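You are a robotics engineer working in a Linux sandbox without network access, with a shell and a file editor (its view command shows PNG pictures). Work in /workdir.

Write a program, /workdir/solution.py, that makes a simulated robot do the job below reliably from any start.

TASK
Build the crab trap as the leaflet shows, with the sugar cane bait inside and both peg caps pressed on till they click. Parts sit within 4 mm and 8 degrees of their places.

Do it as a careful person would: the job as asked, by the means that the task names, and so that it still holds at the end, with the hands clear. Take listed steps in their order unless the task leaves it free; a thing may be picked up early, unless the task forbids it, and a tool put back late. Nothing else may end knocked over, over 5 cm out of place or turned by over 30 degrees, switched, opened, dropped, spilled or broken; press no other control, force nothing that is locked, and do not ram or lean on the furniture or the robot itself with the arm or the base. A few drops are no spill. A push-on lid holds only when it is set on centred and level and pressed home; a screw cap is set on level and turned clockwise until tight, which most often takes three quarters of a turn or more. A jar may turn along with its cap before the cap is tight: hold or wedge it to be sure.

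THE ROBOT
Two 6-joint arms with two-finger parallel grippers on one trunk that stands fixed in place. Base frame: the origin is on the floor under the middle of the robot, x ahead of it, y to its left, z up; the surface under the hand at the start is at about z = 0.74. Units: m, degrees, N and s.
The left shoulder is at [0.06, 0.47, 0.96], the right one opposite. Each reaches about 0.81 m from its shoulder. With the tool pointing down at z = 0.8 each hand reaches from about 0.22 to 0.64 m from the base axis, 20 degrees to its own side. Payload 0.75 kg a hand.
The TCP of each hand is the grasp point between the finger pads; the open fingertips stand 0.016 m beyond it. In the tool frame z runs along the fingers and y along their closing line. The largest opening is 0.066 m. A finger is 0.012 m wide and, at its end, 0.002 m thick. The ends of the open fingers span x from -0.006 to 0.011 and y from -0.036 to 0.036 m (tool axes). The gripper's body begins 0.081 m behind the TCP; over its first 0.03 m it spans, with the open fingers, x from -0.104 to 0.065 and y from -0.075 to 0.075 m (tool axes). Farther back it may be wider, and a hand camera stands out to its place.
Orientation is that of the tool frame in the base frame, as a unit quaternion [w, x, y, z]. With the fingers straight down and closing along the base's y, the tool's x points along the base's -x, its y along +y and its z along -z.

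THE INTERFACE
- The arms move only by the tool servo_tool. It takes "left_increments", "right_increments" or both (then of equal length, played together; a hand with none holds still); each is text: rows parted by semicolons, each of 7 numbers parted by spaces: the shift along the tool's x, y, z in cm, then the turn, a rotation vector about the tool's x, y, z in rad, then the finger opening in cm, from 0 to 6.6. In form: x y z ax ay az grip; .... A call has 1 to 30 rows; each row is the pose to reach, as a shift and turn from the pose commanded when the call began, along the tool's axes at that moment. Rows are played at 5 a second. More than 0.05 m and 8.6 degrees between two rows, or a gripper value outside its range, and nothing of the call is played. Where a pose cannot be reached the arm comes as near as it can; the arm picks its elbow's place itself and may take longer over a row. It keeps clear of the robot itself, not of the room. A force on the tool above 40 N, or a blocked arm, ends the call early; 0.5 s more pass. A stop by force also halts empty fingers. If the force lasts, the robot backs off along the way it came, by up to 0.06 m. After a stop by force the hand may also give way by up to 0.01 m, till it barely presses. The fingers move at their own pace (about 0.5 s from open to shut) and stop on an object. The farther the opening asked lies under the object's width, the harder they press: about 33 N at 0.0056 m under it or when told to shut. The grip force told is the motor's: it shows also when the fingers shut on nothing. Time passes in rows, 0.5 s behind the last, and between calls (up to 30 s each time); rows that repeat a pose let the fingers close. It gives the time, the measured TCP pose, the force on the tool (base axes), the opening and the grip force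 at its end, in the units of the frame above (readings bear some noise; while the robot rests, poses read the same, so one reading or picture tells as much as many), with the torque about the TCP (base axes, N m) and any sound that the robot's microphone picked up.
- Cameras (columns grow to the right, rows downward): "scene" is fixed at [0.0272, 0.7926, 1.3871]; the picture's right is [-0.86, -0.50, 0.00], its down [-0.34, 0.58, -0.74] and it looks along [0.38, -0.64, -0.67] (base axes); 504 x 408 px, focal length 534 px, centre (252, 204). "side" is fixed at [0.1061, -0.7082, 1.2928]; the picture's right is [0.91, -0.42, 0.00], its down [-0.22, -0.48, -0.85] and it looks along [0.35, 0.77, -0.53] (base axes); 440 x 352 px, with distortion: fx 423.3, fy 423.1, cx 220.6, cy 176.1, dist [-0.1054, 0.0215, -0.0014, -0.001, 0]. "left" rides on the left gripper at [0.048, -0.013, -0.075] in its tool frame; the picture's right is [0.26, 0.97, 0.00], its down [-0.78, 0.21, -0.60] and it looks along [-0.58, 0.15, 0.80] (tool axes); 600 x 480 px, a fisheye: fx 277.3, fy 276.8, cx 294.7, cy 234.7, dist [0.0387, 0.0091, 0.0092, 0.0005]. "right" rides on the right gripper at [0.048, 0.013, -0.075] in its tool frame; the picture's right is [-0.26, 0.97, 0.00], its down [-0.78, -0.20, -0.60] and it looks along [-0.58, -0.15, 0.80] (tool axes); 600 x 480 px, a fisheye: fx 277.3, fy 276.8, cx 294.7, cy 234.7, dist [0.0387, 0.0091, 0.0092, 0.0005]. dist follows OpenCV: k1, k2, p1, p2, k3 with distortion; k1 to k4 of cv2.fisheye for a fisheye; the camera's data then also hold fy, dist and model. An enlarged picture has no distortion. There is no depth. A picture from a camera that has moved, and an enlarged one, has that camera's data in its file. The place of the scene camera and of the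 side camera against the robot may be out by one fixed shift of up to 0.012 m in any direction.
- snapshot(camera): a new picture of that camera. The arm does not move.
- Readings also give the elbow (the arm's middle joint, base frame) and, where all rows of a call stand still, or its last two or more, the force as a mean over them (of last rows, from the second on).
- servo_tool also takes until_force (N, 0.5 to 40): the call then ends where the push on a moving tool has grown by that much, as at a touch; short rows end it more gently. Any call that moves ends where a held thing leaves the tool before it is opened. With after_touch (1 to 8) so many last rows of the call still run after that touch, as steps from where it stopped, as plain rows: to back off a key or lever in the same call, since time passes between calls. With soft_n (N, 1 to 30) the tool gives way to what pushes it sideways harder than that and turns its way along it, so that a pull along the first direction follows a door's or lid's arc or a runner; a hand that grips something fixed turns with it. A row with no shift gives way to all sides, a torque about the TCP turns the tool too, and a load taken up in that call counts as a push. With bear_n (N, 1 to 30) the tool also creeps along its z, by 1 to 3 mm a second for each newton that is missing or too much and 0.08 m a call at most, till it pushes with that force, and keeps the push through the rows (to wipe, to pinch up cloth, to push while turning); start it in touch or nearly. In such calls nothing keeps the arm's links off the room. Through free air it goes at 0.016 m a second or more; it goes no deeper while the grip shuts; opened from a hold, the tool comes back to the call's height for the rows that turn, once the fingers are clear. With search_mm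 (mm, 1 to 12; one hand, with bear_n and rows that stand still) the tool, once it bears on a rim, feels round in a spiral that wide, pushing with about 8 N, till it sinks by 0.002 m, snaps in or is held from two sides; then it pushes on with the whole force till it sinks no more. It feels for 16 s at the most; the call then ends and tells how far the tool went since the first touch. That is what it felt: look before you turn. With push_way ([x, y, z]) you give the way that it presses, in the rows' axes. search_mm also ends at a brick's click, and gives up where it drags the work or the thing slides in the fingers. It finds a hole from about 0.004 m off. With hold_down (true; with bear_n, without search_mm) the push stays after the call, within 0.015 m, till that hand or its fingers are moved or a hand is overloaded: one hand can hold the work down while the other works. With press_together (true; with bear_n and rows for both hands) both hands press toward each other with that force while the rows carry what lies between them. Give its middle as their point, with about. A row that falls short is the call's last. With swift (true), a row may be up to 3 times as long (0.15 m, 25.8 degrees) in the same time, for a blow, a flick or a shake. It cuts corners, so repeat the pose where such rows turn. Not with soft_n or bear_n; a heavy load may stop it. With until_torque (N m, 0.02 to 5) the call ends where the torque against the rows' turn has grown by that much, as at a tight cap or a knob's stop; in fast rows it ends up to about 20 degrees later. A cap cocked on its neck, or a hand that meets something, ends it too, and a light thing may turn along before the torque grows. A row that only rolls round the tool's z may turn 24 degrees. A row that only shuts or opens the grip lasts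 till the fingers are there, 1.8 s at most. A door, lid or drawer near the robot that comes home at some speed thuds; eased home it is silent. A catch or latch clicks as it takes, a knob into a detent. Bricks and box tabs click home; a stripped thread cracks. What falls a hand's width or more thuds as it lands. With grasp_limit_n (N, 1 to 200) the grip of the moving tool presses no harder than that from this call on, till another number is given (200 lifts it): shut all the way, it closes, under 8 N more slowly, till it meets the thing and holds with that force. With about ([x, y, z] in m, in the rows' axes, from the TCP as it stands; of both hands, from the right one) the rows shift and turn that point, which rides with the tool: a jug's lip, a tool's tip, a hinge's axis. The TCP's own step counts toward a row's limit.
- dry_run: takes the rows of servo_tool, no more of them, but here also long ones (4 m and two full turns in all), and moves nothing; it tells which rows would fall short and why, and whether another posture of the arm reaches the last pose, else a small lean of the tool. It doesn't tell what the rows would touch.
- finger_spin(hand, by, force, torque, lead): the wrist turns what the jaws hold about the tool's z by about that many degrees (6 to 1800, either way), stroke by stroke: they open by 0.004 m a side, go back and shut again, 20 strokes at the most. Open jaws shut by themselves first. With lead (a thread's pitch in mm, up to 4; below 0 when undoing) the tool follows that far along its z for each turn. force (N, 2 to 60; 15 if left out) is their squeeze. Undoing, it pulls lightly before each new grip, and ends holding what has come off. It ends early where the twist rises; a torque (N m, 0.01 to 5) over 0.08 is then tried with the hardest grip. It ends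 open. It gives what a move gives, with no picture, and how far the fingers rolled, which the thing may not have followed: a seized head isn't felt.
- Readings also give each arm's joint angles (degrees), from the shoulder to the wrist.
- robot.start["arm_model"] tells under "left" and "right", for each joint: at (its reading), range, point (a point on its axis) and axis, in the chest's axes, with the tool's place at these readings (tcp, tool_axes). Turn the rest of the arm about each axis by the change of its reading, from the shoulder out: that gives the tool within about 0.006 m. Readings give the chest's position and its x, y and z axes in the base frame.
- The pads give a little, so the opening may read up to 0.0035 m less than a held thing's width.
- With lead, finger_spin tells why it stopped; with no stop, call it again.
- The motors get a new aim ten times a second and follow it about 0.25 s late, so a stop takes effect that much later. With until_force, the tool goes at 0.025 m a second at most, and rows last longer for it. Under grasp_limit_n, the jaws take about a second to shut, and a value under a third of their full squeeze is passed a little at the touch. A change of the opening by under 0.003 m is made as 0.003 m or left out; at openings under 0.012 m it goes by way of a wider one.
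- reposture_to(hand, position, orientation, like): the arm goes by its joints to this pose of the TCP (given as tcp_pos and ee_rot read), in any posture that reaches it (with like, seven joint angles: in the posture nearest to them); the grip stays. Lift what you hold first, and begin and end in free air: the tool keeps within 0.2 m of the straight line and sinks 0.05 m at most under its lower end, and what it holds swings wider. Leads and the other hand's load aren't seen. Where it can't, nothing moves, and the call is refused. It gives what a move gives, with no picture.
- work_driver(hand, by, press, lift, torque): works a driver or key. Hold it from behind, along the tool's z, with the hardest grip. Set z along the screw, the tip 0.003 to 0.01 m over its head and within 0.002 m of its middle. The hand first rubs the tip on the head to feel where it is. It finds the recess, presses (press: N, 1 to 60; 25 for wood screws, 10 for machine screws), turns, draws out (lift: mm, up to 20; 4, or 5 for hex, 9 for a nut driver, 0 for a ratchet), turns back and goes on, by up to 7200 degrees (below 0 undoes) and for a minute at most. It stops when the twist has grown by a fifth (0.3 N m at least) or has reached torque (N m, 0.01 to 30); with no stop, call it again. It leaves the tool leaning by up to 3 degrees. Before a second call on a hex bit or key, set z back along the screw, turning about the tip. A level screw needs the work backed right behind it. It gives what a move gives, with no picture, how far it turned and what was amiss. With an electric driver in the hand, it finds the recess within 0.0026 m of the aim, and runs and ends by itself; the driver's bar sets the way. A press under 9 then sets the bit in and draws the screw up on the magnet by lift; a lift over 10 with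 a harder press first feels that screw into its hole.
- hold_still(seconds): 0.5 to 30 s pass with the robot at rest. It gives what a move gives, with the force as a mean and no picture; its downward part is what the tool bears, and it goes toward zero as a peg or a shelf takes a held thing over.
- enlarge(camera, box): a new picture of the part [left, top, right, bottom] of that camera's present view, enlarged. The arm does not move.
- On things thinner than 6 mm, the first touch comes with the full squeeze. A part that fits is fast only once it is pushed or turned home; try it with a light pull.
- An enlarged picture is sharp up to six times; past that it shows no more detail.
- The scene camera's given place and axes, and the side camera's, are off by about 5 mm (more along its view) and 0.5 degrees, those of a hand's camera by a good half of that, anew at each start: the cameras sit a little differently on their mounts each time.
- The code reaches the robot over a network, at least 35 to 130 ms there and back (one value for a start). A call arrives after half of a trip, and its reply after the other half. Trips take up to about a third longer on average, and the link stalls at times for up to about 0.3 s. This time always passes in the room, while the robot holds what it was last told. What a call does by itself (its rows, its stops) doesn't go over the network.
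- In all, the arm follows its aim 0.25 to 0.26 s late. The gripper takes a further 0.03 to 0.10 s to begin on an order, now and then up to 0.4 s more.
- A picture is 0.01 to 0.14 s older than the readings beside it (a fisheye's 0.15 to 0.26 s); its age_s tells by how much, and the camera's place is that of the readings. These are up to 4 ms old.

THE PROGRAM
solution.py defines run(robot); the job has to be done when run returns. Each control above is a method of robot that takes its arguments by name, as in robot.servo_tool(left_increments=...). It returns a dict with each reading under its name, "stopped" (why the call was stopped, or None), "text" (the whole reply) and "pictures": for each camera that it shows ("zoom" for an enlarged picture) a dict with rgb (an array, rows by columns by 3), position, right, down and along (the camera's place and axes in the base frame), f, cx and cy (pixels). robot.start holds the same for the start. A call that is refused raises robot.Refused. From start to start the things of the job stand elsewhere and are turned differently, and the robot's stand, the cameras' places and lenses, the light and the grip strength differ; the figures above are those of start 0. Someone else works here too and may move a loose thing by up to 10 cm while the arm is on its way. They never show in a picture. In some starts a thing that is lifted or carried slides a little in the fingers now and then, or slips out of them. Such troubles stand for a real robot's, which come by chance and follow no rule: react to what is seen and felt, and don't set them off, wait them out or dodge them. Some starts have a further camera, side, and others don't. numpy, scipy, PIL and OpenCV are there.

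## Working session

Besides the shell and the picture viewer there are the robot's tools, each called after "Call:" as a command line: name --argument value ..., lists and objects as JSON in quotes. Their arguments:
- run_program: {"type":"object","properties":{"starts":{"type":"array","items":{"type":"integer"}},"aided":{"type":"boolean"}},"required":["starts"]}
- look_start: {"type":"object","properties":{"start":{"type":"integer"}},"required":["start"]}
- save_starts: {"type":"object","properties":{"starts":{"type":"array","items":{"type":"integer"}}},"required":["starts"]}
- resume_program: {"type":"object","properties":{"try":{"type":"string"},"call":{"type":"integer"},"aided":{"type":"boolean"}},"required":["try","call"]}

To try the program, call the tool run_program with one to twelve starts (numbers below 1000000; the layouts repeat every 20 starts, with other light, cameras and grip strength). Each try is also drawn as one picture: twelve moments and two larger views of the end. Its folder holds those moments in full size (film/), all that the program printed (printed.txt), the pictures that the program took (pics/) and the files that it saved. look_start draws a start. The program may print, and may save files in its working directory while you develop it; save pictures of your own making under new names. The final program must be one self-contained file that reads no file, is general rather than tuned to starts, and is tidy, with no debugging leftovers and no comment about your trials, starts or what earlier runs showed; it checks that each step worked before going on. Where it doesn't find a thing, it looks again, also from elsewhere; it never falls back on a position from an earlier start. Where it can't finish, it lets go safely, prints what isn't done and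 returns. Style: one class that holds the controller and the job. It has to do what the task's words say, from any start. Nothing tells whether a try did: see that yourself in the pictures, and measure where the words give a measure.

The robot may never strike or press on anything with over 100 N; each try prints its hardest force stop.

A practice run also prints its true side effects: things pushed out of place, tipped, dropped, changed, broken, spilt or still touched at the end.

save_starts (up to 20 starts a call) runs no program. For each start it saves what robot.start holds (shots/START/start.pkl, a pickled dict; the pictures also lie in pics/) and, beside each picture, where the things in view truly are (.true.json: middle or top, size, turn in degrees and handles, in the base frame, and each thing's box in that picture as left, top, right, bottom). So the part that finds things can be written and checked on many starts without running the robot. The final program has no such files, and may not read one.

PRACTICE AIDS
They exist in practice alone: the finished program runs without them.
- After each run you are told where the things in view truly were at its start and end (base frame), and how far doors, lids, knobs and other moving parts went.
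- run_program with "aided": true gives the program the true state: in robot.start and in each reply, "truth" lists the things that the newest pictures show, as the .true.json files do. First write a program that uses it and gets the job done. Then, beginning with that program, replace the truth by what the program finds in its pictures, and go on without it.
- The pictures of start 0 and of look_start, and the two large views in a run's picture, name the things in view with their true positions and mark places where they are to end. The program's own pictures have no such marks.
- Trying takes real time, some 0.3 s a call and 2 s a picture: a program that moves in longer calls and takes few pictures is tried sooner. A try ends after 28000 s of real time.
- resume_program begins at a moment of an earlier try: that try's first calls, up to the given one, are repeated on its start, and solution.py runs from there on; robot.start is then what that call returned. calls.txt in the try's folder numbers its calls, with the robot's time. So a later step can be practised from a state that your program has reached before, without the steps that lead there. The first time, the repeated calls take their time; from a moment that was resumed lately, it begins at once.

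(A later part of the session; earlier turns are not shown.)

```bash
cd /workdir; cat src/b_geom.py src/c_vision.py
```

```text
# The fingers as the hand camera sees them (y counts from the pad): straight edges, by which
# the camera's mount is calibrated, and convex pieces that cover them.
FINGER_EDGES = np.array([
    (7.96, 0, 16.12, -0.75, -0.09, 15.99), (-1.02, -0.13, 16.09, -10.51, 2.55, -10.26),
    (-10.52, 2.55, -10.25, -24.44, 6.42, -49.26), (2.66, 1.72, -1.22, -16.55, 6.97, -54.53),
    (2.34, 1.63, -0.57, 10.39, 5.97, -41.93), (8.7, -0.28, 17.17, 18.01, 5.34, -32.85),
    (8.47, 1.71, 17.06, 18.6, 22.9, -32.65), (-17.45, 6.97, -55.74, 10.96, 7.47, -55.62)])
FINGER_PIECES = (
    [(8.5, 0, 16.5), (-1.2, 0, 16.5), (8.5, 2, 16.5), (-1, 2, 16), (18.5, 5.5, -35),
     (19, 24, -33), (-27, 6.5, -55), (-20, 24, -55)],
    [(x, y, z) for x, z in ((18, -35), (24, -41), (26.5, -45), (27.3, -49), (26, -54), (20, -59),
                            (-26, -58)) for y in (6.5, 26)],
    [(x, y, z) for x in (-20, 20) for y in (7.5, 26.5) for z in (-55, -76)])

# Colours as (lowest hue, highest hue, lowest saturation, highest saturation, lowest value).
PAINTS = {
    "dark wood": (6, 32, 0.33, 1.1, 0.05), "wood": (12, 34, 0.3, 1.1, 0.1),
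    "pale wood": (29, 56, 0.19, 1.1, 0.12), "red": (-12, 18, 0.26, 1.1, 0.15),
    "cane": (46, 82, 0.22, 1.1, 0.12), "green": (90, 165, 0.27, 1.1, 0.08),
    "blue": (185, 235, 0.32, 1.1, 0.08), "white": (-180, 360, -1, 0.17, 0.4),
}


def corners(box):
    return np.array(list(itertools.product(*np.reshape(box, (3, 2)))), float)


def box_edges(box, step):
    """Points along a box's twelve edges, and the axis that each runs along."""
    points, axes = [], []
    for axis in range(3):
        spans = [box[2 * i:2 * i + 2] for i in range(3)]
        low, high = spans[axis]
        count = max(1, round((high - low) / step))
        spans[axis] = low + (high - low) * (np.arange(count) + 0.5) / count
        points += itertools.product(*spans)
        axes += [axis] * (4 * count)
    return np.array(points, float), np.array(axes)


def circle(x, y, radius, z, count):
    """Points on a level circle, and its directions there."""
    angle = np.arange(count) * 2 * np.pi / count
    cos, sin = np.cos(angle), np.sin(angle)
    return np.c_[x + radius * cos, y + radius * sin, np.full(count, z)], np.c_[-sin, cos, 0 * cos]


def build_shape(paint, trim=None, boxes=(), turned=(), holes=(), bevel=0.0):
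    """Samples a shape's edges, its turned faces and points just inside and outside it.

    An edge sample is a point, the edge's direction and the normals of the two faces there.
    The paint is that of the first piece, the trim that of the others where it differs.
    """
    boxes = np.array(boxes, float).reshape(-1, 6)
    edges, inner, faces, cylinders = [], [], [], []
    for box in boxes:
        points, axes = box_edges(box, 2.0)
        along, u, v = (np.eye(3)[(axes + i) % 3] for i in range(3))
        quarters = np.array([(1, 1), (1, -1), (-1, -1), (-1, 1)])
        around = np.stack([points + 0.2 * (a * u + b * v) + 0.013 * along
                           for a, b in quarters])[:, :, None]
        solid = ((around > boxes[:, 0::2]) & (around < boxes[:, 1::2])).all(-1).any(-1)
        out = -quarters[solid.argmax(0)] * (solid.sum(0) == 1)[:, None]
        edges.append(np.c_[points, along, out[:, :1] * u, out[:, 1:] * v][solid.sum(0) % 2 == 1])
        inner.append(box_edges(box + np.tile([2, -2], 3), 8.0)[0])
    for x, y, profile in turned:
        normals = [(0, -1), *unit(np.diff(profile, axis=0))[:, ::-1] * (1, -1), (0, 1)]
        for (r, z), below, above in zip(profile, normals, normals[1:]):
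            ring, along = circle(x, y, r, z, max(1, round(np.pi * r)))
            outward = np.cross(along, (0, 0, 1))
            edges.append(np.hstack([ring, along] + [outward * radial + (0, 0, upward)
                                                    for radial, upward in (below, above)]))
        for (r0, z0), (r1, z1) in zip(profile, profile[1:]):
            cylinders.append((x, y, min(r0, r1), z0, z1))
            slope = np.array([r1 - r0, z1 - z0])
            count = max(1, round(length(slope) / 2))
            for r, z in (r0, z0) + np.outer((np.arange(count) + 0.5) / count, slope):
                faces.append((x, y, r, z, *unit(slope)))
                inner.append(circle(x, y, max(r - 2, 0), z, 5)[0])
    edges += [np.pad(np.hstack(circle(*hole, round(np.pi * hole[2]))), ((0, 0), (0, 6)))
              for hole in holes]
    edges = np.vstack(edges)
    edges = edges[np.unique(np.round(edges[:, :3] + 0.21 * edges[:, 3:6]), axis=0, return_index=True)[1]]
    coats = [list(PAINTS).index(trim if trim and i else paint) for i in range(len(inner))]
    inner = np.vstack([np.c_[points, np.full(len(points), coat)]
                       for points, coat in zip(inner, coats)])
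    order = np.random.default_rng(0).permutation
    inner = order(inner)[:70]
    bounds = np.array(list(boxes) + [(x - r, x + r, y - r, y + r, z0, z1)
                                     for x, y, r, z0, z1 in cylinders])
    low, high = bounds[:, 0::2].min(0), bounds[:, 1::2].max(0)
    balls = np.vstack([box_edges(box, 30.0)[0] for box in bounds] + list(map(corners, bounds)))
    return SimpleNamespace(
        bevel=bevel, boxes=boxes, cylinders=cylinders, faces=np.array(faces).reshape(-1, 6),
        edges=order(edges), inner=inner[:, :3], coats=inner[:, 3].astype(int), paint=coats[0],
        outer=order(box_edges(np.c_[low - 5, high + 5].ravel(), 10.0)[0])[:32],
        bounds=bounds, middle=(low + high) / 2, size=high - low,
        balls=np.pad(balls, ((0, 0), (0, 1))))


def contour(shape, eye):
    """Points and directions along which the turned faces pass out of sight of the eye."""
    x, y, radius, z, run, rise = shape.faces.T
    dx, dy = eye[0] - x, eye[1] - y
    cosine = (radius + run / rise * (eye[2] - z)) / (np.hypot(dx, dy) + 1e-9)
    found = []
    for side in (1, -1):
        angle = np.arctan2(dy, dx) + side * np.arccos(np.clip(cosine, -1, 1))
        cos, sin = np.cos(angle), np.sin(angle)
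        found.append(np.c_[x + radius * cos, y + radius * sin, z,
                           run * cos, run * sin, rise][abs(cosine) < 1])
    return np.pad(np.vstack(found), ((0, 0), (0, 6)))


def silhouette(shape, eye):
    """Samples of the edges at which the shape passes out of sight of the eye."""
    edges = np.vstack([shape.edges, contour(shape, eye)])
    sight = eye - edges[:, :3]
    return edges[(sight * edges[:, 6:9]).sum(1) * (sight * edges[:, 9:]).sum(1) <= 0]


def rounded(edges, bevel, eye):
    """Where the eye sees edge samples, given that the edges are rounded off."""
    points, along, first, second = np.split(edges, 4, axis=1)
    corner, grazing = first + second, unit(np.cross(along, eye - points))
    return points + bevel * (grazing * np.sign((grazing * corner).sum(1))[:, None] - corner)


def hidden(shape, points, eye):
    """Which of the points the shape hides from the eye; all in the shape's axes."""
    skin = 0.15
    ray = eye - points
    ray[abs(ray) < 1e-9] = 1e-9
    first = (shape.boxes[:, 0::2] + skin - points[:, None]) / ray[:, None]
    second = (shape.boxes[:, 1::2] - skin - points[:, None]) / ray[:, None]
    enter, leave = np.minimum(first, second).max(2), np.maximum(first, second).min(2)
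    result = ((leave > np.maximum(enter, 0)) & (enter < 1)).any(1)
    square = (ray[:, :2] ** 2).sum(1)
    for x, y, radius, z0, z1 in shape.cylinders:
        offset = points[:, :2] - (x, y)
        middle = -(offset * ray[:, :2]).sum(1) / square
        half = np.sqrt(np.maximum(
            middle ** 2 - ((offset ** 2).sum(1) - (radius - skin) ** 2) / square, 0))
        ends = (np.array([[z0 + skin], [z1 - skin]]) - points[:, 2]) / ray[:, 2]
        enter = np.maximum(middle - half, ends.min(0))
        result |= (np.minimum(middle + half, ends.max(0)) > np.maximum(enter, 0)) & (enter < 1)
    return result


def clearance(poses, balls, obstacles):
    """For each pose, the smallest gap between its balls and obstacles, each (pose, boxes)."""
    centres = apply(poses, balls[:, :3])
    gaps = np.full(len(poses), 60.0)
    for pose, boxes in obstacles:
        local = apply(inverse(pose), centres)
        outside = np.maximum(boxes[:, 0::2].min(0) - local, local - boxes[:, 1::2].max(0))
        rows, columns = np.nonzero(outside.max(-1) - balls[:, 3] < gaps[:, None])
        near = local[rows, columns, None]
        beyond = np.maximum(boxes[:, 0::2] - near, near - boxes[:, 1::2])
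        distance = length(np.maximum(beyond, 0)) + np.minimum(beyond.max(-1), 0)
        np.minimum.at(gaps, rows, distance.min(-1) - balls[columns, 3])
    return gaps


def hand_balls(opening):
    finger = FINGER_BALLS + (0, opening / 2, 0, 0)
    return np.vstack([finger, finger * (1, -1, 1, 1), BODY_BALLS])


def between(first, last, count):
    """Evenly spaced poses from first to last, both included."""
    twist = difference(last, first)
    return np.array([twisted(first, share * twist) for share in np.linspace(0, 1, count)])


def project(view, points):
    """Pixels of points given in the fisheye camera's axes."""
    radius = np.hypot(points[..., 0], points[..., 1]) + 1e-9
    angle = np.arctan2(radius, points[..., 2])
    bent = angle * np.polyval(view.lens, angle * angle)
    return points[..., :2] * (bent / radius)[..., None] * view.focal + view.centre


def pixel_values(image, pixels, *layers):
    """Nearest pixels of an image whose border holds the value for what lies outside."""
    columns = np.clip(pixels[..., 0] + 0.5, 0, image.shape[1] - 1).astype(int)
    rows = np.clip(pixels[..., 1] + 0.5, 0, image.shape[0] - 1).astype(int)
    return image[(rows, columns, *layers)]


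def edge_offsets(view, pixels, normals, width):
    """How far along their normals the picture's edges lie from the pixels, with weights."""
    reach = np.ceil(2.5 * width) + 1.5
    steps = np.arange(-reach, reach + 0.1, 0.5)
    across = pixels[:, None] + steps[:, None] * normals[:, None]
    along = normals[:, None, ::-1] * (1, -1)
    profile = np.mean([cv2.remap(view.image, (across + k * along).astype(np.float32), None,
                                 cv2.INTER_LINEAR, borderMode=cv2.BORDER_REPLICATE)
                       for k in range(-2, 3)], axis=0)
    slope = length(profile[:, 4:] - profile[:, :-4])
    before, here, after = slope[:, :-2], slope[:, 1:-1], slope[:, 2:]
    peak = (here >= before) & (here > after)
    place = steps[3:-3] + peak * 0.25 * (before - after) / np.minimum(before - 2 * here + after, -1e-6)
    faint = 7 + 0.1 * profile[:, 3:-3].mean(2)
    support = peak * here ** 2 / (here ** 2 + faint ** 2) * np.exp(-0.5 * (place / width) ** 2)
    total = support.sum(1)
    return (support * place).sum(1) / (total + 1e-9), total / (total + 0.2)


def edge_map(view, blur):
    """Edge strength above its surroundings, blurred, for each of eight directions."""
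    if not view.edges:
        gx, gy = (cv2.Sobel(view.image, cv2.CV_32F, *order) / 4 for order in ((1, 0), (0, 1)))
        xx, xy, yy = (gx * gx).sum(2), (gx * gy).sum(2), (gy * gy).sum(2)
        faint = 10 + 0.12 * view.image.mean(2)
        layers = []
        for angle in np.arange(8) * np.pi / 8:
            cos, sin = float(np.cos(angle)), float(np.sin(angle))
            square = np.maximum(cos * cos * xx + 2 * cos * sin * xy + sin * sin * yy, 0)
            layers.append((square / (xx + yy + 1e-3)) ** 4 * square / (square + faint ** 2))
        view.edges[0] = np.dstack(layers) * view.clear[..., None]
    if blur not in view.edges:
        near = cv2.GaussianBlur(view.edges[0], (0, 0), blur)
        view.edges[blur] = (near - cv2.blur(near, (round(8 * blur) + 9,) * 2)) * view.clear[..., None]
    return view.edges[blur]


def paint_map(view):
    """How well each pixel has each of the colours, from 0 to 1."""
    hue, saturation, value = cv2.split(cv2.cvtColor(view.image / 255, cv2.COLOR_RGB2HSV))
    hue, saturation = np.where(hue > 300, hue - 360, hue), saturation * value / (value + 0.16)
    margins = np.dstack([
        np.minimum.reduce([(hue - low) / 6, (high - hue) / 6, (saturation - pale) / 0.1,
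                           (rich - saturation) / 0.1, (value / dark - 1) * 2])
        for low, high, pale, rich, dark in PAINTS.values()])
    return np.where(view.clear[..., None], np.clip(margins + 0.5, 0, 1), 0.3)


class Trouble(Exception):
    """Something did not go as it should; lost is a thing that has to be sought for that."""

    def __init__(self, message, lost=None):
        super().__init__(message)
        self.lost = lost


class Node(SimpleNamespace):
    """A pose in the tree of what is known; it equals only itself."""

    __eq__, __ne__, __hash__ = object.__eq__, object.__ne__, object.__hash__


class CrabTrapBuilder:
    """Sees the parts, moves the arms and builds the trap."""

    # Uncertainties, as three shifts and three turns.
    JOINT_DOUBT = (0.6, 0.8, 0.8, 1.8, 1.8, 3.0)
    SAG_DOUBT = (0.7, 0.7, 0.7, 0.15, 0.15, 0.15)
    MOUNT_DOUBT = (3.0, 3.0, 3.5, 0.3, 0.3, 0.3)
    SHAPE_DOUBT = (0.12, 0.12, 0.12, 0.06, 0.06, 0.06)
    TRAP_DOUBT = (0.8, 0.8, 0.8, 0.3, 0.3, 0.4)

    def __init__(self, robot):
        self.robot = robot
        self.random = np.random.default_rng(0)
        self.shapes = {kind: build_shape(**shape) for kind, shape in SHAPES.items()}
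        self.covariance = np.zeros((0, 0))
        self.nodes, self.things, self.sounds, self.slid = [], [], [], False
        self.arms = [self.new_arm(hand) for hand in HANDS]
        self.read(robot.start)

    # ---- What is known: a tree of poses with one covariance ----

    def new_node(self, parent, pose, **fields):
        first = len(self.covariance)
        self.covariance = np.pad(self.covariance, (0, 6))
        node = Node(slot=slice(first, first + 6), parent=parent, pose=pose, **fields)
        self.nodes.append(node)
        return node

    def new_arm(self, hand):
        start = self.robot.start
        read, picture = self.read_pose(start, hand), start["pictures"][hand]
        camera = shift(*picture["position"] * 1000)
        camera[:3, :3] = Rotation.from_matrix(
            np.c_[picture["right"], picture["down"], picture["along"]]).as_matrix()
        arm = self.new_node(None, read, hand=hand, offsets=np.zeros(6), command=read,
                            anchored=False, q=joint_angles(hand, read), opening=66.0, held=None,
                            slide=np.zeros(6), cast=np.ones(3, np.float32))
        arm.tool = self.new_node(arm, shift())
        arm.camera = self.new_node(arm.tool, inverse(read) @ camera)
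        self.covariance[arm.slot, arm.slot] = np.diag(np.radians(self.JOINT_DOUBT) ** 2)
        self.doubt(arm.tool, self.SAG_DOUBT)
        self.doubt(arm.camera, self.MOUNT_DOUBT)
        return arm

    def new_thing(self, kind, pose):
        thing = self.new_node(None, pose, kind=kind, shape=self.shapes[kind], fitted=False,
                              relays=0)
        self.things.append(thing)
        return thing
< truncated lines 302-315 >
...     pose = shift(*np.array(reply[hand + "_tcp_pos"]) * 1000)
        pose[:3, :3] = Rotation.from_quat(np.roll(reply[hand + "_ee_rot"], -1)).as_matrix()
        return pose

    def read(self, reply):
        """Takes in a reply's readings. An arm's sag is forgotten as its posture changes."""
        self.reply = reply
        self.sounds.append(str(reply.get("heard", "")))
        for arm in self.arms:
            q = joint_angles(arm.hand, self.read_pose(reply, arm.hand))
            if np.isnan(q).any():
                side = -1 if arm.hand == "left" else 1
                q = np.delete(reply[arm.hand + "_joint angles"], 2) * (side, 1, 1, side, 1, side)
            keep = np.exp(-length(q - arm.q) / 60)
            self.doubt(arm.tool, np.sqrt(1 - keep ** 2) * np.array(self.SAG_DOUBT), keep)
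            arm.tool.pose = twisted(shift(), keep * difference(arm.tool.pose, shift()))
            arm.q, arm.pose = q, tool_pose(arm.hand, q + arm.offsets)
            arm.width = reply[arm.hand + "_width"] * 1000

    def where(self, node):
        return shift() if node is None else self.where(node.parent) @ node.pose

    @staticmethod
    def spread(sigma, lever=(0, 0, 0)):
        """Covariance of a twist whose turns are about a point at -lever from its origin."""
        root = np.diag(np.r_[sigma[:3], np.radians(sigma[3:])])
        root[:3, 3:] = np.cross(root[3:, 3:], lever).T
        return root @ root.T

    def doubt(self, node, sigma, keep=1.0, pivot=None):
        """Makes a pose less certain, in its parent's axes; keep scales what was known."""
        self.covariance[node.slot] *= keep
        self.covariance[:, node.slot] *= keep
        lever = np.zeros(3) if pivot is None else node.pose[:3, 3] - pivot
        self.covariance[node.slot, node.slot] += self.spread(sigma, lever)

    def attach(self, thing, parent, pose, sigma, pivot=None):
        thing.parent, thing.pose = parent, pose
        self.doubt(thing, sigma, 0.0, pivot)

    def sensitivity(self, node, point):
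        """How a point that rides on a node shifts and turns with each unknown."""
        result = np.zeros((6, len(self.covariance)))
        while node is not None:
            if hasattr(node, "offsets"):
                result[:, node.slot] = jacobian(node.hand, node.q + node.offsets, point)
            else:
                axes = self.where(node.parent)[:3, :3].T
                result[:, node.slot] = np.block([
                    [axes, 0 * axes], [np.cross(axes, point - self.where(node)[:3, 3]), axes]]).T
            node = node.parent
        return result

    def learn(self, link, fit):
        """Kalman update by a fit; link tells how the fitted pose depends on the unknowns."""
        gain = self.covariance @ link.T
        change = gain @ fit.pull
        self.covariance -= gain @ fit.weight @ gain.T
        self.covariance = (self.covariance + self.covariance.T) / 2
        for node in self.nodes:
            if hasattr(node, "offsets"):
                node.offsets += np.degrees(change[node.slot])
                node.pose = tool_pose(node.hand, node.q + node.offsets)
            else:
                node.pose = twisted(node.pose, change[node.slot])

    # ---- Seeing ----

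    def view(self, arm, picture=None):
        """A picture of the hand's camera, evenly exposed, with the fingers masked."""
        picture = picture or self.robot.snapshot(camera=arm.hand)["pictures"][arm.hand]
        view = SimpleNamespace(
            arm=arm, edges={}, lens=np.r_[picture["dist"][::-1], 1],
            focal=np.array([picture["f"], picture["fy"]]),
            centre=np.array([picture["cx"], picture["cy"]]) - 0.5)
        image = cv2.GaussianBlur(picture["rgb"].astype(np.float32), (0, 0), 0.7) / arm.cast
        view.clear = self.clear_pixels(view, image.shape[:2])
        view.image = image * float(np.clip(95 / np.median(image[view.clear]), 0.8, 2.0))
        view.paints = paint_map(view)
        return view

    def clear_pixels(self, view, size):
        """The pixels that show the room, not the fingers or the lens's dark rim."""
        rows, columns = np.indices(size)
        mask = (np.hypot(columns - view.centre[0], rows - view.centre[1]) > 315) | (rows > 440)
        mask = np.pad(mask[1:-1, 1:-1], 1, constant_values=True).astype(np.uint8)
        for piece, side in itertools.product(FINGER_PIECES, (1, -1)):
            points = apply(inverse(view.arm.camera.pose),
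                           np.add(piece, (0, view.arm.width / 2, 0)) * (1, side, 1))
            ahead = points[points[:, 2] >= 1]
            cuts = [ahead + (point - ahead) * (ahead[:, 2:] - 1) / (ahead[:, 2:] - point[2])
                    for point in points[points[:, 2] < 1]]
            points = np.vstack([ahead] + cuts)
            order = cv2.convexHull(np.float32(points[:, :2] / points[:, 2:]), returnPoints=False)
            hull = unit(points[order.ravel()])
            rim = np.linspace(hull, np.roll(hull, -1, 0), 8, axis=1).reshape(-1, 3)
            cv2.fillPoly(mask, [np.round(project(view, rim)).astype(np.int32)], 1)
        return cv2.dilate(mask, np.ones((7, 7), np.uint8)) == 0

    def pixels(self, view, points):
        return project(view, apply(inverse(self.where(view.arm.camera)), points))

    def in_sight(self, view, thing, points, moved):
        """Indices of a thing's points that nothing else hides; moved holds poses on trial."""
        camera = self.where(view.arm.camera)
        seen = np.flatnonzero(pixel_values(view.clear, self.pixels(view, points)))
        for other in self.things:
            if other is not thing and len(seen):
                back = inverse(moved[other] if other in moved else self.where(other))
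                local, eye = apply(back, points[seen]), apply(back, camera[:3, 3])
                aside = length(np.cross(unit(local - eye), other.shape.middle - eye))
                if aside.min() < length(other.shape.size) / 2:
                    seen = seen[~hidden(other.shape, local, eye)]
        return seen

    def outline(self, view, group, pose):
        """Visible edge points, about three pixels apart, and their directions.

        The group is a thing at this pose followed by the parts that ride on it.
        """
        if group[0].kind == "fingers":
            return apply(pose, group[0].edges[:, :3]), group[0].edges[:, 3:] @ pose[:3, :3].T
        moved = {group[0]: pose, **{part: pose @ part.pose for part in group[1:]}}
        found = []
        for part, place in moved.items():
            eye = apply(inverse(place), self.where(view.arm.camera)[:3, 3])
            edges = silhouette(part.shape, eye)
            sight = edges[:, :3] - eye
            across = length(np.cross(unit(sight), edges[:, 3:6]))
            spacing = 2 * view.focal[0] * across / length(sight)
            edges = edges[np.arange(len(edges)) * 0.618034 % 1 < spacing / 3]
            edges = edges[~hidden(part.shape, edges[:, :3], eye)]
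            points = apply(place, rounded(edges, part.shape.bevel, eye))
            seen = self.in_sight(view, part, points, moved)
            found.append(np.c_[points, edges[:, 3:6] @ place[:3, :3].T][seen])
        return np.split(np.vstack(found), 2, axis=1)

    def painted_points(self, view, group, pose):
        """Points of a thing at which its colours should show, and these colours."""
        if group[0].kind == "fingers":
            return np.zeros((0, 3)), np.zeros(0, int)
        inner = apply(pose, group[0].shape.inner)
        seen = self.in_sight(view, group[0], inner, {part: pose @ part.pose for part in group[1:]})
        return inner[seen], group[0].shape.coats[seen]

    def linearise(self, view, points, directions, origin):
        """Pixels and normals of edge points, and how a twist moves them along the normals."""
        back = inverse(self.where(view.arm.camera))
        local = apply(back, points)
        pixels = project(view, local)
        slopes = np.stack([project(view, local + 0.01 * axis) - pixels
                           for axis in back[:3, :3].T], axis=1) / 0.01
        normals = unit(np.einsum("nij,ni->nj", slopes, directions))[:, ::-1] * (-1, 1)
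        push = np.einsum("nij,nj->ni", slopes, normals)
        return pixels, normals, np.c_[push, np.cross(points - origin, push)]

    def search(self, view, group, pose, prior):
        """The pose within the prior whose edges and colour best match the picture."""
        points, directions = self.outline(view, group, pose)
        if len(points) < 10:
            return pose
        some = self.random.permutation(len(points))[:110]
        points, origin = points[some], pose[:3, 3]
        _, normals, slopes = self.linearise(view, points, directions[some], origin)
        values, vectors = np.linalg.eigh(prior)
        root = vectors * np.sqrt(np.maximum(values, 0))
        motion = (slopes @ root).T @ (slopes @ root) / len(points)
        reach = np.sqrt(np.trace(motion))
        if reach < 1.3:
            return pose
        bins = np.round(np.arctan2(normals[:, 1], normals[:, 0]) / np.pi * 8).astype(int) % 8
        inner, coats = (values[:40] for values in self.painted_points(view, group, pose))
        points = np.vstack([points, inner])
        back = inverse(self.where(view.arm.camera))
        blurs = [blur for blur in (5.0, 2.5) if reach > 1.6 * blur] + [1.2, 1.2]
        samples = 1.3 * self.random.standard_normal((int(min(2000, 200 * reach)), 6))
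        for blur in blurs:
            twists = samples @ root.T
            turns = back[:3, :3] @ Rotation.from_rotvec(twists[:, 3:]).as_matrix()
            local = ((points - origin) @ np.swapaxes(turns, 1, 2)
                     + apply(back, origin + twists[:, :3])[:, None])
            pixels = project(view, local.astype(np.float32))
            score = pixel_values(edge_map(view, blur), pixels[:, :len(bins)], bins).mean(1)
            score = score * np.sqrt(blur)
            if len(inner):
                score += 0.25 * pixel_values(view.paints, pixels[:, len(bins):], coats).mean(1)
            best = samples[np.argsort(0.002 * (samples ** 2).sum(1) - score)[:25]]
            jitter = np.linalg.cholesky(inverse(2 * np.eye(6) + 3 * motion / blur ** 2))
            samples = np.vstack([best, np.repeat(best, 20, 0)
                                 + self.random.standard_normal((500, 6)) @ jitter.T])
        return twisted(pose, root @ best[0])

    def fit(self, view, group, start, prior, guess=None):
        """Fits a group's edges to the picture; None where too little of it is in sight."""
        prior = prior + self.spread(self.TRAP_DOUBT if len(group) > 1 else self.SHAPE_DOUBT)
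        pose = self.search(view, group, start, prior) if guess is None else guess
        for widths in ((2.0, 1.4), (1.0, 0.8, 0.8)):
            points, directions = self.outline(view, group, pose)
            if len(points) < 10:
                return None
            points, directions = apply(inverse(pose), points), directions @ pose[:3, :3]
            for width in widths:
                pixels, normals, slopes = self.linearise(
                    view, apply(pose, points), directions @ pose[:3, :3].T, pose[:3, 3])
                offsets, support = edge_offsets(view, pixels, normals, width)
                weighted = slopes.T * support * 0.5 / width ** 2
                information = weighted @ slopes
                blend = inverse(np.eye(6) + information @ prior)
                pull = blend @ weighted @ (offsets + slopes @ difference(pose, start))
                pose = twisted(start, prior @ pull)
        inner, coats = self.painted_points(view, group, pose)
        colours = pixel_values(view.paints, self.pixels(view, inner), coats)
        return SimpleNamespace(
            pose=pose, pull=pull, weight=blend @ information, surprise=pull @ prior @ pull,
            count=len(points), edges=support.mean(), shown=len(inner),
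            colour=colours.mean() if len(inner) > 3 else 1.0)

    def link(self, view, thing):
        """How the thing's pose against the camera depends on the unknowns."""
        origin = self.where(thing)[:3, 3]
        return self.sensitivity(thing, origin) - self.sensitivity(view.arm.camera, origin)

    def slack(self, thing):
        """Covariance of a shift that a thing may have made unnoticed."""
        if thing.fitted:
            return self.spread((1, 1, 1.5, 1, 2.5, 1))
        if thing.parent:
            return self.spread((5, 0.1, 8, 0.3, 7, 0.3), thing.pose[:3, 3] - PAD)
        return self.spread((6, 6, 0, 0, 0, 4))

    def track(self, view, group, thorough=False):
        """Refines a group's pose by a picture: True, False where it isn't there, None if unseen."""
        thing = group[0]
        link, pose = self.link(view, thing), self.where(thing)
        prior = link @ self.covariance @ link.T
        fit = self.fit(view, group, pose, prior)
        self.note("fit", view, group, fit)
        if fit is None:
            return None
        if thorough and (fit.edges < 0.68 or fit.surprise > 15):
            own = link[:, thing.slot]
            wider = self.fit(view, group, pose, prior + own @ self.slack(thing) @ own.T)
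            self.note("wider", view, group, wider)
            needed = max(0.55, fit.edges + 0.05 * self.convincing(fit))
            if wider and self.convincing(wider) and wider.edges > needed:
                self.covariance[thing.slot, thing.slot] += self.slack(thing)
                fit = wider
        if self.convincing(fit):
            self.learn(link, fit)
            return True
        return False if fit.count > 20 or fit.shown > 0.7 * len(thing.shape.inner) else None

    @staticmethod
    def convincing(fit):
        return fit.edges > 0.5 and fit.colour > 0.1 and fit.surprise < 40

    def calibrate_mount(self, view):
        """Finds the camera's place on the hand and its colour cast by the grey fingers."""
        arm = view.arm
        first, last = FINGER_EDGES[:, :3], FINGER_EDGES[:, 3:]
        points = np.linspace(first, last, 16)[1:-1].reshape(-1, 3) + (0, arm.width / 2, 0)
        edges = np.c_[points, np.tile(unit(last - first), (14, 1))]
        fingers = SimpleNamespace(kind="fingers", edges=np.vstack([edges, edges * (1, -1, 1, 1, -1, 1)]))
        bare = SimpleNamespace(**{**vars(view), "edges": {}, "clear": np.ones_like(view.clear)})
        tool = self.where(arm.tool)
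        link = self.sensitivity(arm.tool, tool[:3, 3]) - self.sensitivity(arm.camera, tool[:3, 3])
        fit = self.fit(bare, [fingers], tool, link @ self.covariance @ link.T)
        self.note("fit", view, [fingers], fit)
        if self.convincing(fit):
            self.learn(link, fit)
        grey = view.image[5:400, 90:-90][~self.clear_pixels(view, view.clear.shape)[5:400, 90:-90]]
        grey = grey[grey.sum(1) < np.percentile(grey.sum(1), 60)] + 1
        arm.cast = np.clip(np.median(grey / grey[:, 1:2], axis=0), 0.7, 1.4) ** 0.6

    def note(self, *what):
        pass
```

```bash
cd /workdir; sed -n 60,80p src/c_vision.py; cat src/d_find.py src/e_motion.py
```

```text
        thing = self.new_node(None, pose, kind=kind, shape=self.shapes[kind], fitted=False,
                              relays=0)
        self.things.append(thing)
        return thing

    def all(self, kind):
        return [thing for thing in self.things if thing.kind == kind]

    def group(self, thing):
        """A thing and the parts that ride on it."""
        return [thing] + [part for part in self.things if part.parent is thing]

    def trap(self):
        return [part for frame in self.all("frame") for part in self.group(frame)]

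    @staticmethod
    def read_pose(reply, hand):
        pose = shift(*np.array(reply[hand + "_tcp_pos"]) * 1000)
        pose[:3, :3] = Rotation.from_quat(np.roll(reply[hand + "_ee_rot"], -1)).as_matrix()
        return pose


    # ---- Finding ----

    def heights(self, things):
        """A map of the bench in the tray's axes: how high a part would stand at each place.

        Where there is no standing, off the bench or on another part, it is very high.
        """
        tray, corner = self.all("tray")[0].pose, BENCH[::2]
        heights = np.zeros((np.diff(BENCH)[::-2] / MAP_CELL).astype(int), np.float32)
        blocks = [(tray, box, 999) for box in NEIGHBOURS] + [(shift(), ROBOT_AND_TABLE[0], 999)]
        blocks += [(self.where(thing), box, box[5] if thing.kind in STANDS else 999)
                   for thing in things for box in thing.shape.bounds]
        for pose, box, height in sorted(blocks, key=lambda block: block[2]):
            cells = (apply(inverse(tray) @ pose, corners(box))[:, :2] - corner) / MAP_CELL
            cv2.fillConvexPoly(heights, cv2.convexHull(np.round(cells).astype(np.int32)), height)
        heights[[0, -1]] = heights[:, [0, -1]] = 999
        return heights

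    def on_map(self, values, points):
        """A map's values under these points."""
        local = apply(inverse(self.all("tray")[0].pose), points)
        return pixel_values(values, (local[..., :2] - BENCH[::2]) / MAP_CELL)

    @staticmethod
    def stances(thing):
        """The ways that a thing can stand or lie on a spot."""
        spins = range(0, 360, 5)
        if thing.kind in STANDS:
            spins = range(-120, -59, 5)
        elif thing.kind in SMALL:
            spins = (0,) if thing.kind in ROUND else range(0, 180, 15)
        found = list(turn("z", spins))
        if thing.kind in SMALL:
            lying = shift(z=thing.shape.size[0] / 2) @ turn("y", 90) @ shift(*-thing.shape.middle)
            found += list(turn("z", range(0, 360, 15)) @ lying)
        return np.array(found)

    def places(self, view, thing):
        """Poses in which a thing could be, where the picture shows its colour."""
        kind, shape = thing.kind, thing.shape
        holders = self.all("rack" if kind in PLATES else "tray")
        if kind in PLATES or kind == "stick":
            slots = itertools.product(range(-80, 81, 4), RACK_SLOTS) if kind in PLATES else [(0, 0)]
            poses = level(holders[0].pose, TABLE) @ np.array([shift(*slot) for slot in slots])
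        else:
            step = 4.0 if min(shape.size[:2]) < 30 else 8.0
            spots = np.mgrid[180:700:step, -600:700:step, TABLE:TABLE + 1].reshape(3, -1).T
            pixels = self.pixels(view, spots + (0, 0, 45 if kind == "rack" else 12))
            colours = pixel_values(view.paints, pixels)[:, np.unique(shape.coats)]
            spots, stances = spots[colours.max(1) > 0.5], self.stances(thing)
            poses = np.tile(stances, (len(spots), 1, 1))
            poses[:, :3, 3] += np.repeat(spots, len(stances), axis=0)
        return poses

    def grounded(self, thing, poses):
        """Those poses that are clear of other parts, raised onto the stand under them."""
        if thing.kind == "tray":
            return poses
        reach = np.maximum(thing.shape.size / 2 - 7, 0) * (thing.kind != "stick")
        foot = thing.shape.middle + np.linspace((-1, 0, 0), (1, 0, 0), 25) * reach
        heights = self.heights(other for other in self.things
                               if other is not thing and not other.parent)
        heights[:int(OVERHANG / MAP_CELL) + 3] = 999
        under = self.on_map(heights, apply(poses, foot)).max(1)
        poses[:, 2, 3] += under
        return poses[under < (19 if thing.kind == "lever" else 11)]

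    def colouring(self, view, shape, poses, count):
        """How well a shape's colours show inside it, and not round it, at each pose."""
        local = (inverse(self.where(view.arm.camera)) @ poses).astype(np.float32)
        inside, outside = (project(view, apply(local, points[:count]))
                           for points in (shape.inner, shape.outer))
        return (pixel_values(view.paints, inside, shape.coats[:count]).mean(1)
                - 0.5 * pixel_values(view.paints, outside, shape.paint).mean(1))

    def likely_places(self, view, thing, within):
        """The few poses whose colours match best, no two of them alike."""
        shape, poses = thing.shape, self.places(view, thing)
        if within:
            away = apply(poses, shape.middle) - apply(self.where(thing), shape.middle)
            poses = poses[length(away[:, :2]) < within]
        near = length(poses[:, :3, 3] - self.where(view.arm.camera)[:3, 3]) < 560
        poses = self.grounded(thing, poses[near])
        for count, keep in ((12, 4000), (70, 600)):
            score = self.colouring(view, shape, poses, count)
            poses = poses[np.argsort(-score)[:min(keep, (score > 0.15).sum())]]
        marks = apply(poses, corners(np.c_[-shape.size, shape.size] / 2) + shape.middle)
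        left, found = np.ones(len(poses), bool), []
        while left.any() and len(found) < 8:
            found.append(left.argmax())
            left &= length(marks - marks[found[-1]]).max(1) > 10 + 0.06 * length(shape.size)
        return [*poses[found], *poses[poses[:, 2, 2] > 0.5][:2]]

    def whole(self, thing, fit):
        """Whether enough of a thing is in sight to tell how it stands."""
        return fit.shown > (0.55 if len(self.group(thing)) < 3 else 0.25) * len(thing.shape.inner)

    def merit(self, view, thing, fit):
        """How good a fit is; from afar, a small part is rather taken to stand than to lie."""
        colour = self.colouring(view, thing.shape, fit.pose[None], 70)[0]
        return fit.edges + 0.3 * colour - (fit.pose[2, 2] < 0.5) * 0.6 / np.sqrt(fit.count)

    def spot(self, view, thing, within=None):
        """The best fit of a thing in the picture, anywhere or near its last place, or None."""
        fits = []

        def weigh(pose):
            link = self.sensitivity(view.arm.camera, pose[:3, 3])
            prior = link @ self.covariance @ link.T + self.spread((3, 3, 0, 0, 0, 4))
            fit = self.fit(view, self.group(thing), pose, prior)
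            if fit and self.convincing(fit) and self.whole(thing, fit):
                fit.merit = self.merit(view, thing, fit)
                spin = np.degrees(difference(fit.pose, pose)[5])
                fit.place = shift(*fit.pose[:2, 3]) @ turn("z", spin) @ shift(*-pose[:2, 3]) @ pose
                fits.append(fit)
                fits.sort(key=lambda fit: -fit.merit)

        for pose in self.likely_places(view, thing, within):
            weigh(pose)
        if fits and thing.kind not in STANDS + PLATES + ("stick",):
            middle = apply(fits[0].place, thing.shape.middle)
            weigh(shift(*middle) @ turn("z", 180) @ shift(*-middle) @ fits[0].place)
        self.note("spot", view, thing, fits)
        return fits[0] if fits and fits[0].merit > 0.7 + 0.85 / np.sqrt(fits[0].count) else None

    def adopt(self, view, thing, found):
        """Forgets where a thing was and takes it to be where it was spotted."""
        self.attach(thing, None, found.place, (50, 50, 0.05, 0.02, 0.02, 15))
        link = self.link(view, thing)
        prior = link @ self.covariance @ link.T
        fit = self.fit(view, self.group(thing), thing.pose, prior, found.pose)
        if fit:
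            self.learn(link, fit)

    def review(self, view, thing):
        """Spots a loose thing afresh, and tells whether that gave a better pose for it."""
        link = self.link(view, thing)
        kept = self.fit(view, self.group(thing), thing.pose, link @ self.covariance @ link.T)
        if kept is None or not self.whole(thing, kept):
            return False
        sound = self.convincing(kept)
        found = self.spot(view, thing, 35 if sound else 130)
        if not found or sound and found.merit < self.merit(view, thing, kept) + 0.025:
            return False
        self.note("review", thing.kind, difference(found.place, thing.pose), found.merit)
        self.adopt(view, thing, found)
        return True

    def missing(self):
        """The kinds of the things that are yet to be found."""
        return [kind for i, kind in enumerate(KIT) if KIT[:i].count(kind) >= len(self.all(kind))]

    def discover(self, view):
        """Seeks in a picture all that is missing."""
        for kind in self.missing():
            if kind != "tray" and not self.all("rack" if kind in PLATES else "tray"):
                continue
            shape = self.shapes["stocked rack" if kind == "rack" else kind]
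            found = self.spot(view, Node(kind=kind, shape=shape))
            if found:
                thing = self.new_thing(kind, found.place)
                thing.shape = shape
                self.adopt(view, thing, found)
                thing.shape = self.shapes[kind]

    def look(self, arm, *sought):
        """Takes a picture and refines every thing in it; tells of the sought ones what it found."""
        return self.study(self.view(arm), sought)

    def study(self, view, sought=(), afresh=()):
        """Tracks all things, and spots afresh those that are amiss and those asked for."""
        trap, found = self.trap(), {}
        if len(trap) > 1:
            found[trap[0]] = self.track(view, trap, trap[0] in sought)
        for thing in sorted(self.things, key=lambda thing: -length(thing.shape.size)):
            found.setdefault(thing, self.track(view, [thing], thing in sought and thing not in found))
        for thing, seen in found.items():
            loose = not thing.parent and thing.kind not in STANDS
            if loose and (seen is False or thing in afresh) and self.review(view, thing):
                found[thing] = True
        self.note("look", view)
        return [found[thing] for thing in sought]

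    def lookout(self, arms, point, distance, tilt, spin=0):
        """A picture of a point from about this distance and direction, or None if out of reach."""
        table = np.array(list(itertools.product(
            range(-20, 21, 10), range(-60, 61, 15), (1.2, 1.0, 0.85, 0.7))))
        poses = turn("z", spin + table[:, 1]) @ turn("y", -tilt - table[:, 0]) @ DOWN
        sight = (48, 0, -75) + np.outer(distance * table[:, 2], (-0.15, 0, 0.99))
        poses[:, :3, 3] = point - np.einsum("nij,nj->ni", poses[:, :3, :3], sight)
        costs = (((table - (0, 0, 1)) / (10, 25, 0.15)) ** 2).sum(1) + np.array([
            self.strain(arm, poses, 0)
            + self.crowding(clearance(poses, self.balls(arm), self.obstacles(arm.held)) - 25)
            for arm in arms])
        if not np.isfinite(costs.min()):
            return None
        which, best = np.unravel_index(costs.argmin(), costs.shape)
        self.make_way(arms[which])
        self.travel(arms[which], poses[best])
        return self.view(arms[which])

    def tour(self, arms, lost=None):
        """Pictures of the bench from one place after another, first of where a thing was."""
        near = [(*apply(self.where(lost), lost.shape.middle)[:2], distance, tilt)
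                for distance, tilt in ((330, 8), (400, 25))] if lost else []
        for number, (x, y, distance, tilt) in enumerate(near + list(LOOKOUTS)):
            tray = self.all("tray")[0].pose if self.all("tray") else FIRST_GLANCE
            point = (x, y, TABLE) if number < len(near) else apply(tray, (x, y, 0))
            view = self.lookout(arms, point, distance, tilt)
            if view:
                yield view

    def survey(self):
        """Looks along the bench until every part is found."""
        for _ in range(2):
            for number, view in enumerate(self.tour(self.arms)):
                known = list(self.things)
                for thing, seen in zip(known, self.study(view, known, known)):
                    if seen is False and thing.kind in SMALL:
                        self.things.remove(thing)
                self.discover(view)
                self.note("survey", view)
                if number >= 2 and not self.missing():
                    return
        raise Trouble("not found: " + ", ".join(self.missing()))

    def seek(self, thing, arms):
        """Looks for a thing that was not where it was thought to be."""
        for view in self.tour(arms, thing):
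            if self.study(view, [thing], [thing])[0]:
                return
            found = self.spot(view, thing)
            if found:
                return self.adopt(view, thing, found)
        raise Trouble(f"the {thing.kind} is nowhere to be seen")

    # ---- Moving ----

    @staticmethod
    def commanded(arm, q):
        """The pose to command for these true joint angles, given the joints' sag and friction."""
        frames = joint_frames(arm.hand, q)
        elbow, hand = (apply(inverse(frames[0]), point)[0]
                       for point in (frames[2][:3, 3], apply(frames[5], (0, 0, 80))))
        sag = np.array([0, 0.00195 * hand + 0.0012 * elbow, 0.00195 * (hand - elbow), 0, 0, 0])
        friction = (0.29, 0.22, 0.2, 0.14, 0.15, 0.3) + 0.42 * abs(sag)
        return tool_pose(arm.hand, q - arm.offsets - sag + friction * arm.slide)

    def anchor(self, arm):
        """Holds the tool where it is, in free air, by a command whose pose is known."""
        if not arm.anchored:
            arm.command = self.commanded(arm, arm.q + arm.offsets)
            rotation = np.roll(Rotation.from_matrix(arm.command[:3, :3]).as_quat(), 1)
            try:
                self.read(self.robot.reposture_to(
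                    hand=arm.hand, position=(arm.command[:3, 3] / 1000).tolist(),
                    orientation=rotation.tolist()))
                arm.anchored = True
            except self.robot.Refused:
                arm.command = tool_pose(arm.hand, arm.q)

    def send(self, arm, commands, opening=None):
        """Plays commanded poses, at most 30, and gives the reply."""
        arm.opening = arm.opening if opening is None else float(np.clip(opening, 0, 66))
        rows = []
        for step in inverse(arm.command) @ np.array(commands):
            row = np.r_[difference(step, shift()) * (0.1, 0.1, 0.1, 1, 1, 1), arm.opening / 10]
            rows.append(" ".join(f"{value:.5f}" for value in row))
        reply = self.robot.servo_tool(**{arm.hand + "_increments": "; ".join(rows)})
        self.read(reply)
        arm.command = commands[-1]
        if reply["stopped"]:
            arm.command, arm.anchored = tool_pose(arm.hand, arm.q), False
        return reply

    def follow(self, arm, path, opening=None, rest=0):
        """Leads the joints along true joint angles, a row each, against their friction."""
        commands, last = [arm.command], arm.q + arm.offsets
        for q in path:
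            push = np.clip((q - last) / 0.12, -1, 1)
            arm.slide, last = push + (1 - abs(push)) * 0.7 * arm.slide, q
            goal = self.commanded(arm, q)
            step = difference(goal, commands[-1])
            parts = int(max(length(step[:3]) / 48, length(step[3:]) / 0.146)) + 1
            commands += list(between(commands[-1], goal, parts + 1)[1:])
        commands = commands[1:] + commands[-1:] * rest
        for first in range(0, len(commands), 30):
            stopped = self.send(arm, commands[first:first + 30], opening)["stopped"]
            if stopped:
                raise Trouble(f"the {arm.hand} arm was stopped: {stopped}")

    @staticmethod
    def paced(arm, path, pace):
        """A dense joint path cut into rows of at most pace mm, the last ones shorter."""
        poses = tool_pose(arm.hand, path)
        turns = Rotation.from_matrix(poses[1:, :3, :3] @ np.swapaxes(poses[:-1, :3, :3], 1, 2))
        rows = np.maximum(length(np.diff(poses[:, :3, 3], axis=0)) / pace, turns.magnitude() / 0.13)
        rows = np.r_[0, np.cumsum(rows + 1e-9)]
        ease = min(1.0, rows[-1] / 3)
        marks = np.linspace(0, rows[-1] - ease, int(rows[-1] - ease) + 2)[1:]
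        marks = np.r_[marks, rows[-1] - ease / 3, rows[-1]] if ease > 0.5 else np.r_[rows[-1]]
        return np.stack([np.interp(marks, rows, angles) for angles in path.T], axis=1)

    def angles(self, arm, poses):
        """True joint angles that bring the tool to these poses."""
        q = joint_angles(arm.hand, poses @ inverse(arm.tool.pose))
        if np.isnan(q).any():
            raise Trouble(f"the {arm.hand} arm does not reach there")
        return q

    def glide(self, arm, goal, pace=15.0, opening=None, rest=0):
        """Moves the tool straight to a pose."""
        path = self.angles(arm, between(self.where(arm.tool), goal, 12))
        self.follow(arm, self.paced(arm, path, pace), opening, rest)

    def settle(self, arm, goal, across=1.5, height=2.0, tries=4):
        """Corrects the tool's place until it is near enough to a pose."""
        for _ in range(tries):
            error = difference(goal, self.where(arm.tool))
            if length(error[:2]) < across and abs(error[2]) < height:
                return
            self.follow(arm, [self.angles(arm, goal)])

    def grip(self, arm, opening, rest=1):
        self.send(arm, [arm.command] * (1 + rest), opening)

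    def surroundings(self):
        """The robot's stand, the table and what else must be kept off."""
        found = [(shift(), np.array(ROBOT_AND_TABLE))]
        for tray in self.all("tray"):
            found.append((tray.pose, np.array(NEIGHBOURS)))
            for (y0, z0), (y1, z1), x0, x1 in LEAFLETS:
                slope = turn("x", np.degrees(np.arctan2(z1 - z0, y1 - y0)))
                found.append((tray.pose @ shift(0, y0, z0) @ slope,
                              np.array([(x0, x1, 0, np.hypot(y1 - y0, z1 - z0), -3, 3)])))
        return found

    def solids(self, things):
        return [(self.where(thing), thing.shape.bounds) for thing in things]

    def obstacles(self, *without):
        return self.surroundings() + self.solids(t for t in self.things if t not in without)

    def raised(self, arm, pose, height):
        """Joint angles with the tool at this height, drawn toward the shoulder as far as needed."""
        inward = unit((SHOULDERS[arm.hand] - pose[:3, 3]) * (1, 1, 0))
        lifted = [shift(*inward[:2] * pull, max(0, height - pose[2, 3])) @ pose
                  for pull in range(0, 200, 10)]
        q = joint_angles(arm.hand, np.array(lifted))
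        return q[np.argmax(q[:, 2] > 24)]

    @staticmethod
    def balls(arm, opening=0):
        """The hand and its load as balls in tool axes."""
        balls = hand_balls(max(arm.width, opening))
        if arm.held:
            load = arm.held.shape.balls
            balls = np.vstack([balls, np.c_[apply(arm.held.pose, load[:, :3]), load[:, 3]]])
        return balls

    def free_way(self, arm, goal, balls):
        """Joint angles at the corners of a way to a pose that keeps the balls off everything."""
        start, first, last = self.where(arm.tool), arm.q + arm.offsets, self.angles(arm, goal)
        obstacles = self.obstacles(arm.held)
        ends = clearance(np.array([start, goal]), balls, obstacles)

        def shortfall(bends):
            path = np.vstack([np.linspace(a, b, 12) for a, b in zip(bends, bends[1:])])
            poses = tool_pose(arm.hand, path)
            gone = np.r_[0, np.cumsum(length(np.diff(poses[:, :3, 3], axis=0)))]
            wanted = np.minimum(*(np.minimum(28, gap + 0.2 * np.maximum(way - 25, 0))
                                  for gap, way in zip(ends, (gone, gone[-1] - gone))))
            return np.maximum(wanted - clearance(poses, balls, obstacles), 0)

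        options = [np.array([first, last])]
        for lift in range(40, 241, 40):
            height = min(start[2, 3], goal[2, 3]) + lift
            options.append(np.array([first, self.raised(arm, start, height),
                                     self.raised(arm, goal, height), last]))
        best, least = None, np.full(1, np.inf)
        for attempt in range(400):
            if attempt < len(options):
                bends = options[attempt]
            else:
                bends = np.linspace(first, last, 4) if len(best) == 2 else best.copy()
                bends = bends if len(bends) == 5 else np.insert(bends, 2, bends[1:3].mean(0), 0)
                bends[self.random.integers(1, 4)] += self.random.normal(
                    0, self.random.choice((0.3, 1, 2)) * np.array((4, 4, 6, 6, 8, 10)))
                if not reachable(bends[1:-1] + (0, 0, 5, 0, 0, 0)).all():
                    continue
            lack = least if np.isnan(bends).any() else shortfall(bends)
            if length(lack) + lack.max() < length(least) + least.max():
                best, least = bends, lack
            if least.max() < 3:
                break
        self.note("travel", arm, attempt, least.max(), ends)
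        if least.max() > 15:
            raise Trouble(f"the {arm.hand} arm has no free way")
        return best

    def travel(self, arm, goal, opening=None, rest=2):
        """Takes the tool to a pose by a way that keeps it and its load off everything."""
        self.anchor(arm)
        bends = self.free_way(arm, goal, self.balls(arm, opening or 0))
        legs = [self.paced(arm, np.linspace(a, b, 14), 34.0) for a, b in zip(bends, bends[1:])]
        self.follow(arm, np.vstack(legs), opening, rest)

    def make_way(self, arm):
        """Parks every arm but this one at its own side."""
        for other in self.arms:
            park = shift(*SHOULDERS[other.hand] + (230, 0, 120)) @ DOWN
            if other is not arm and length(difference(park, self.where(other.tool))[:3]) > 60:
                self.travel(other, park, rest=0)
```

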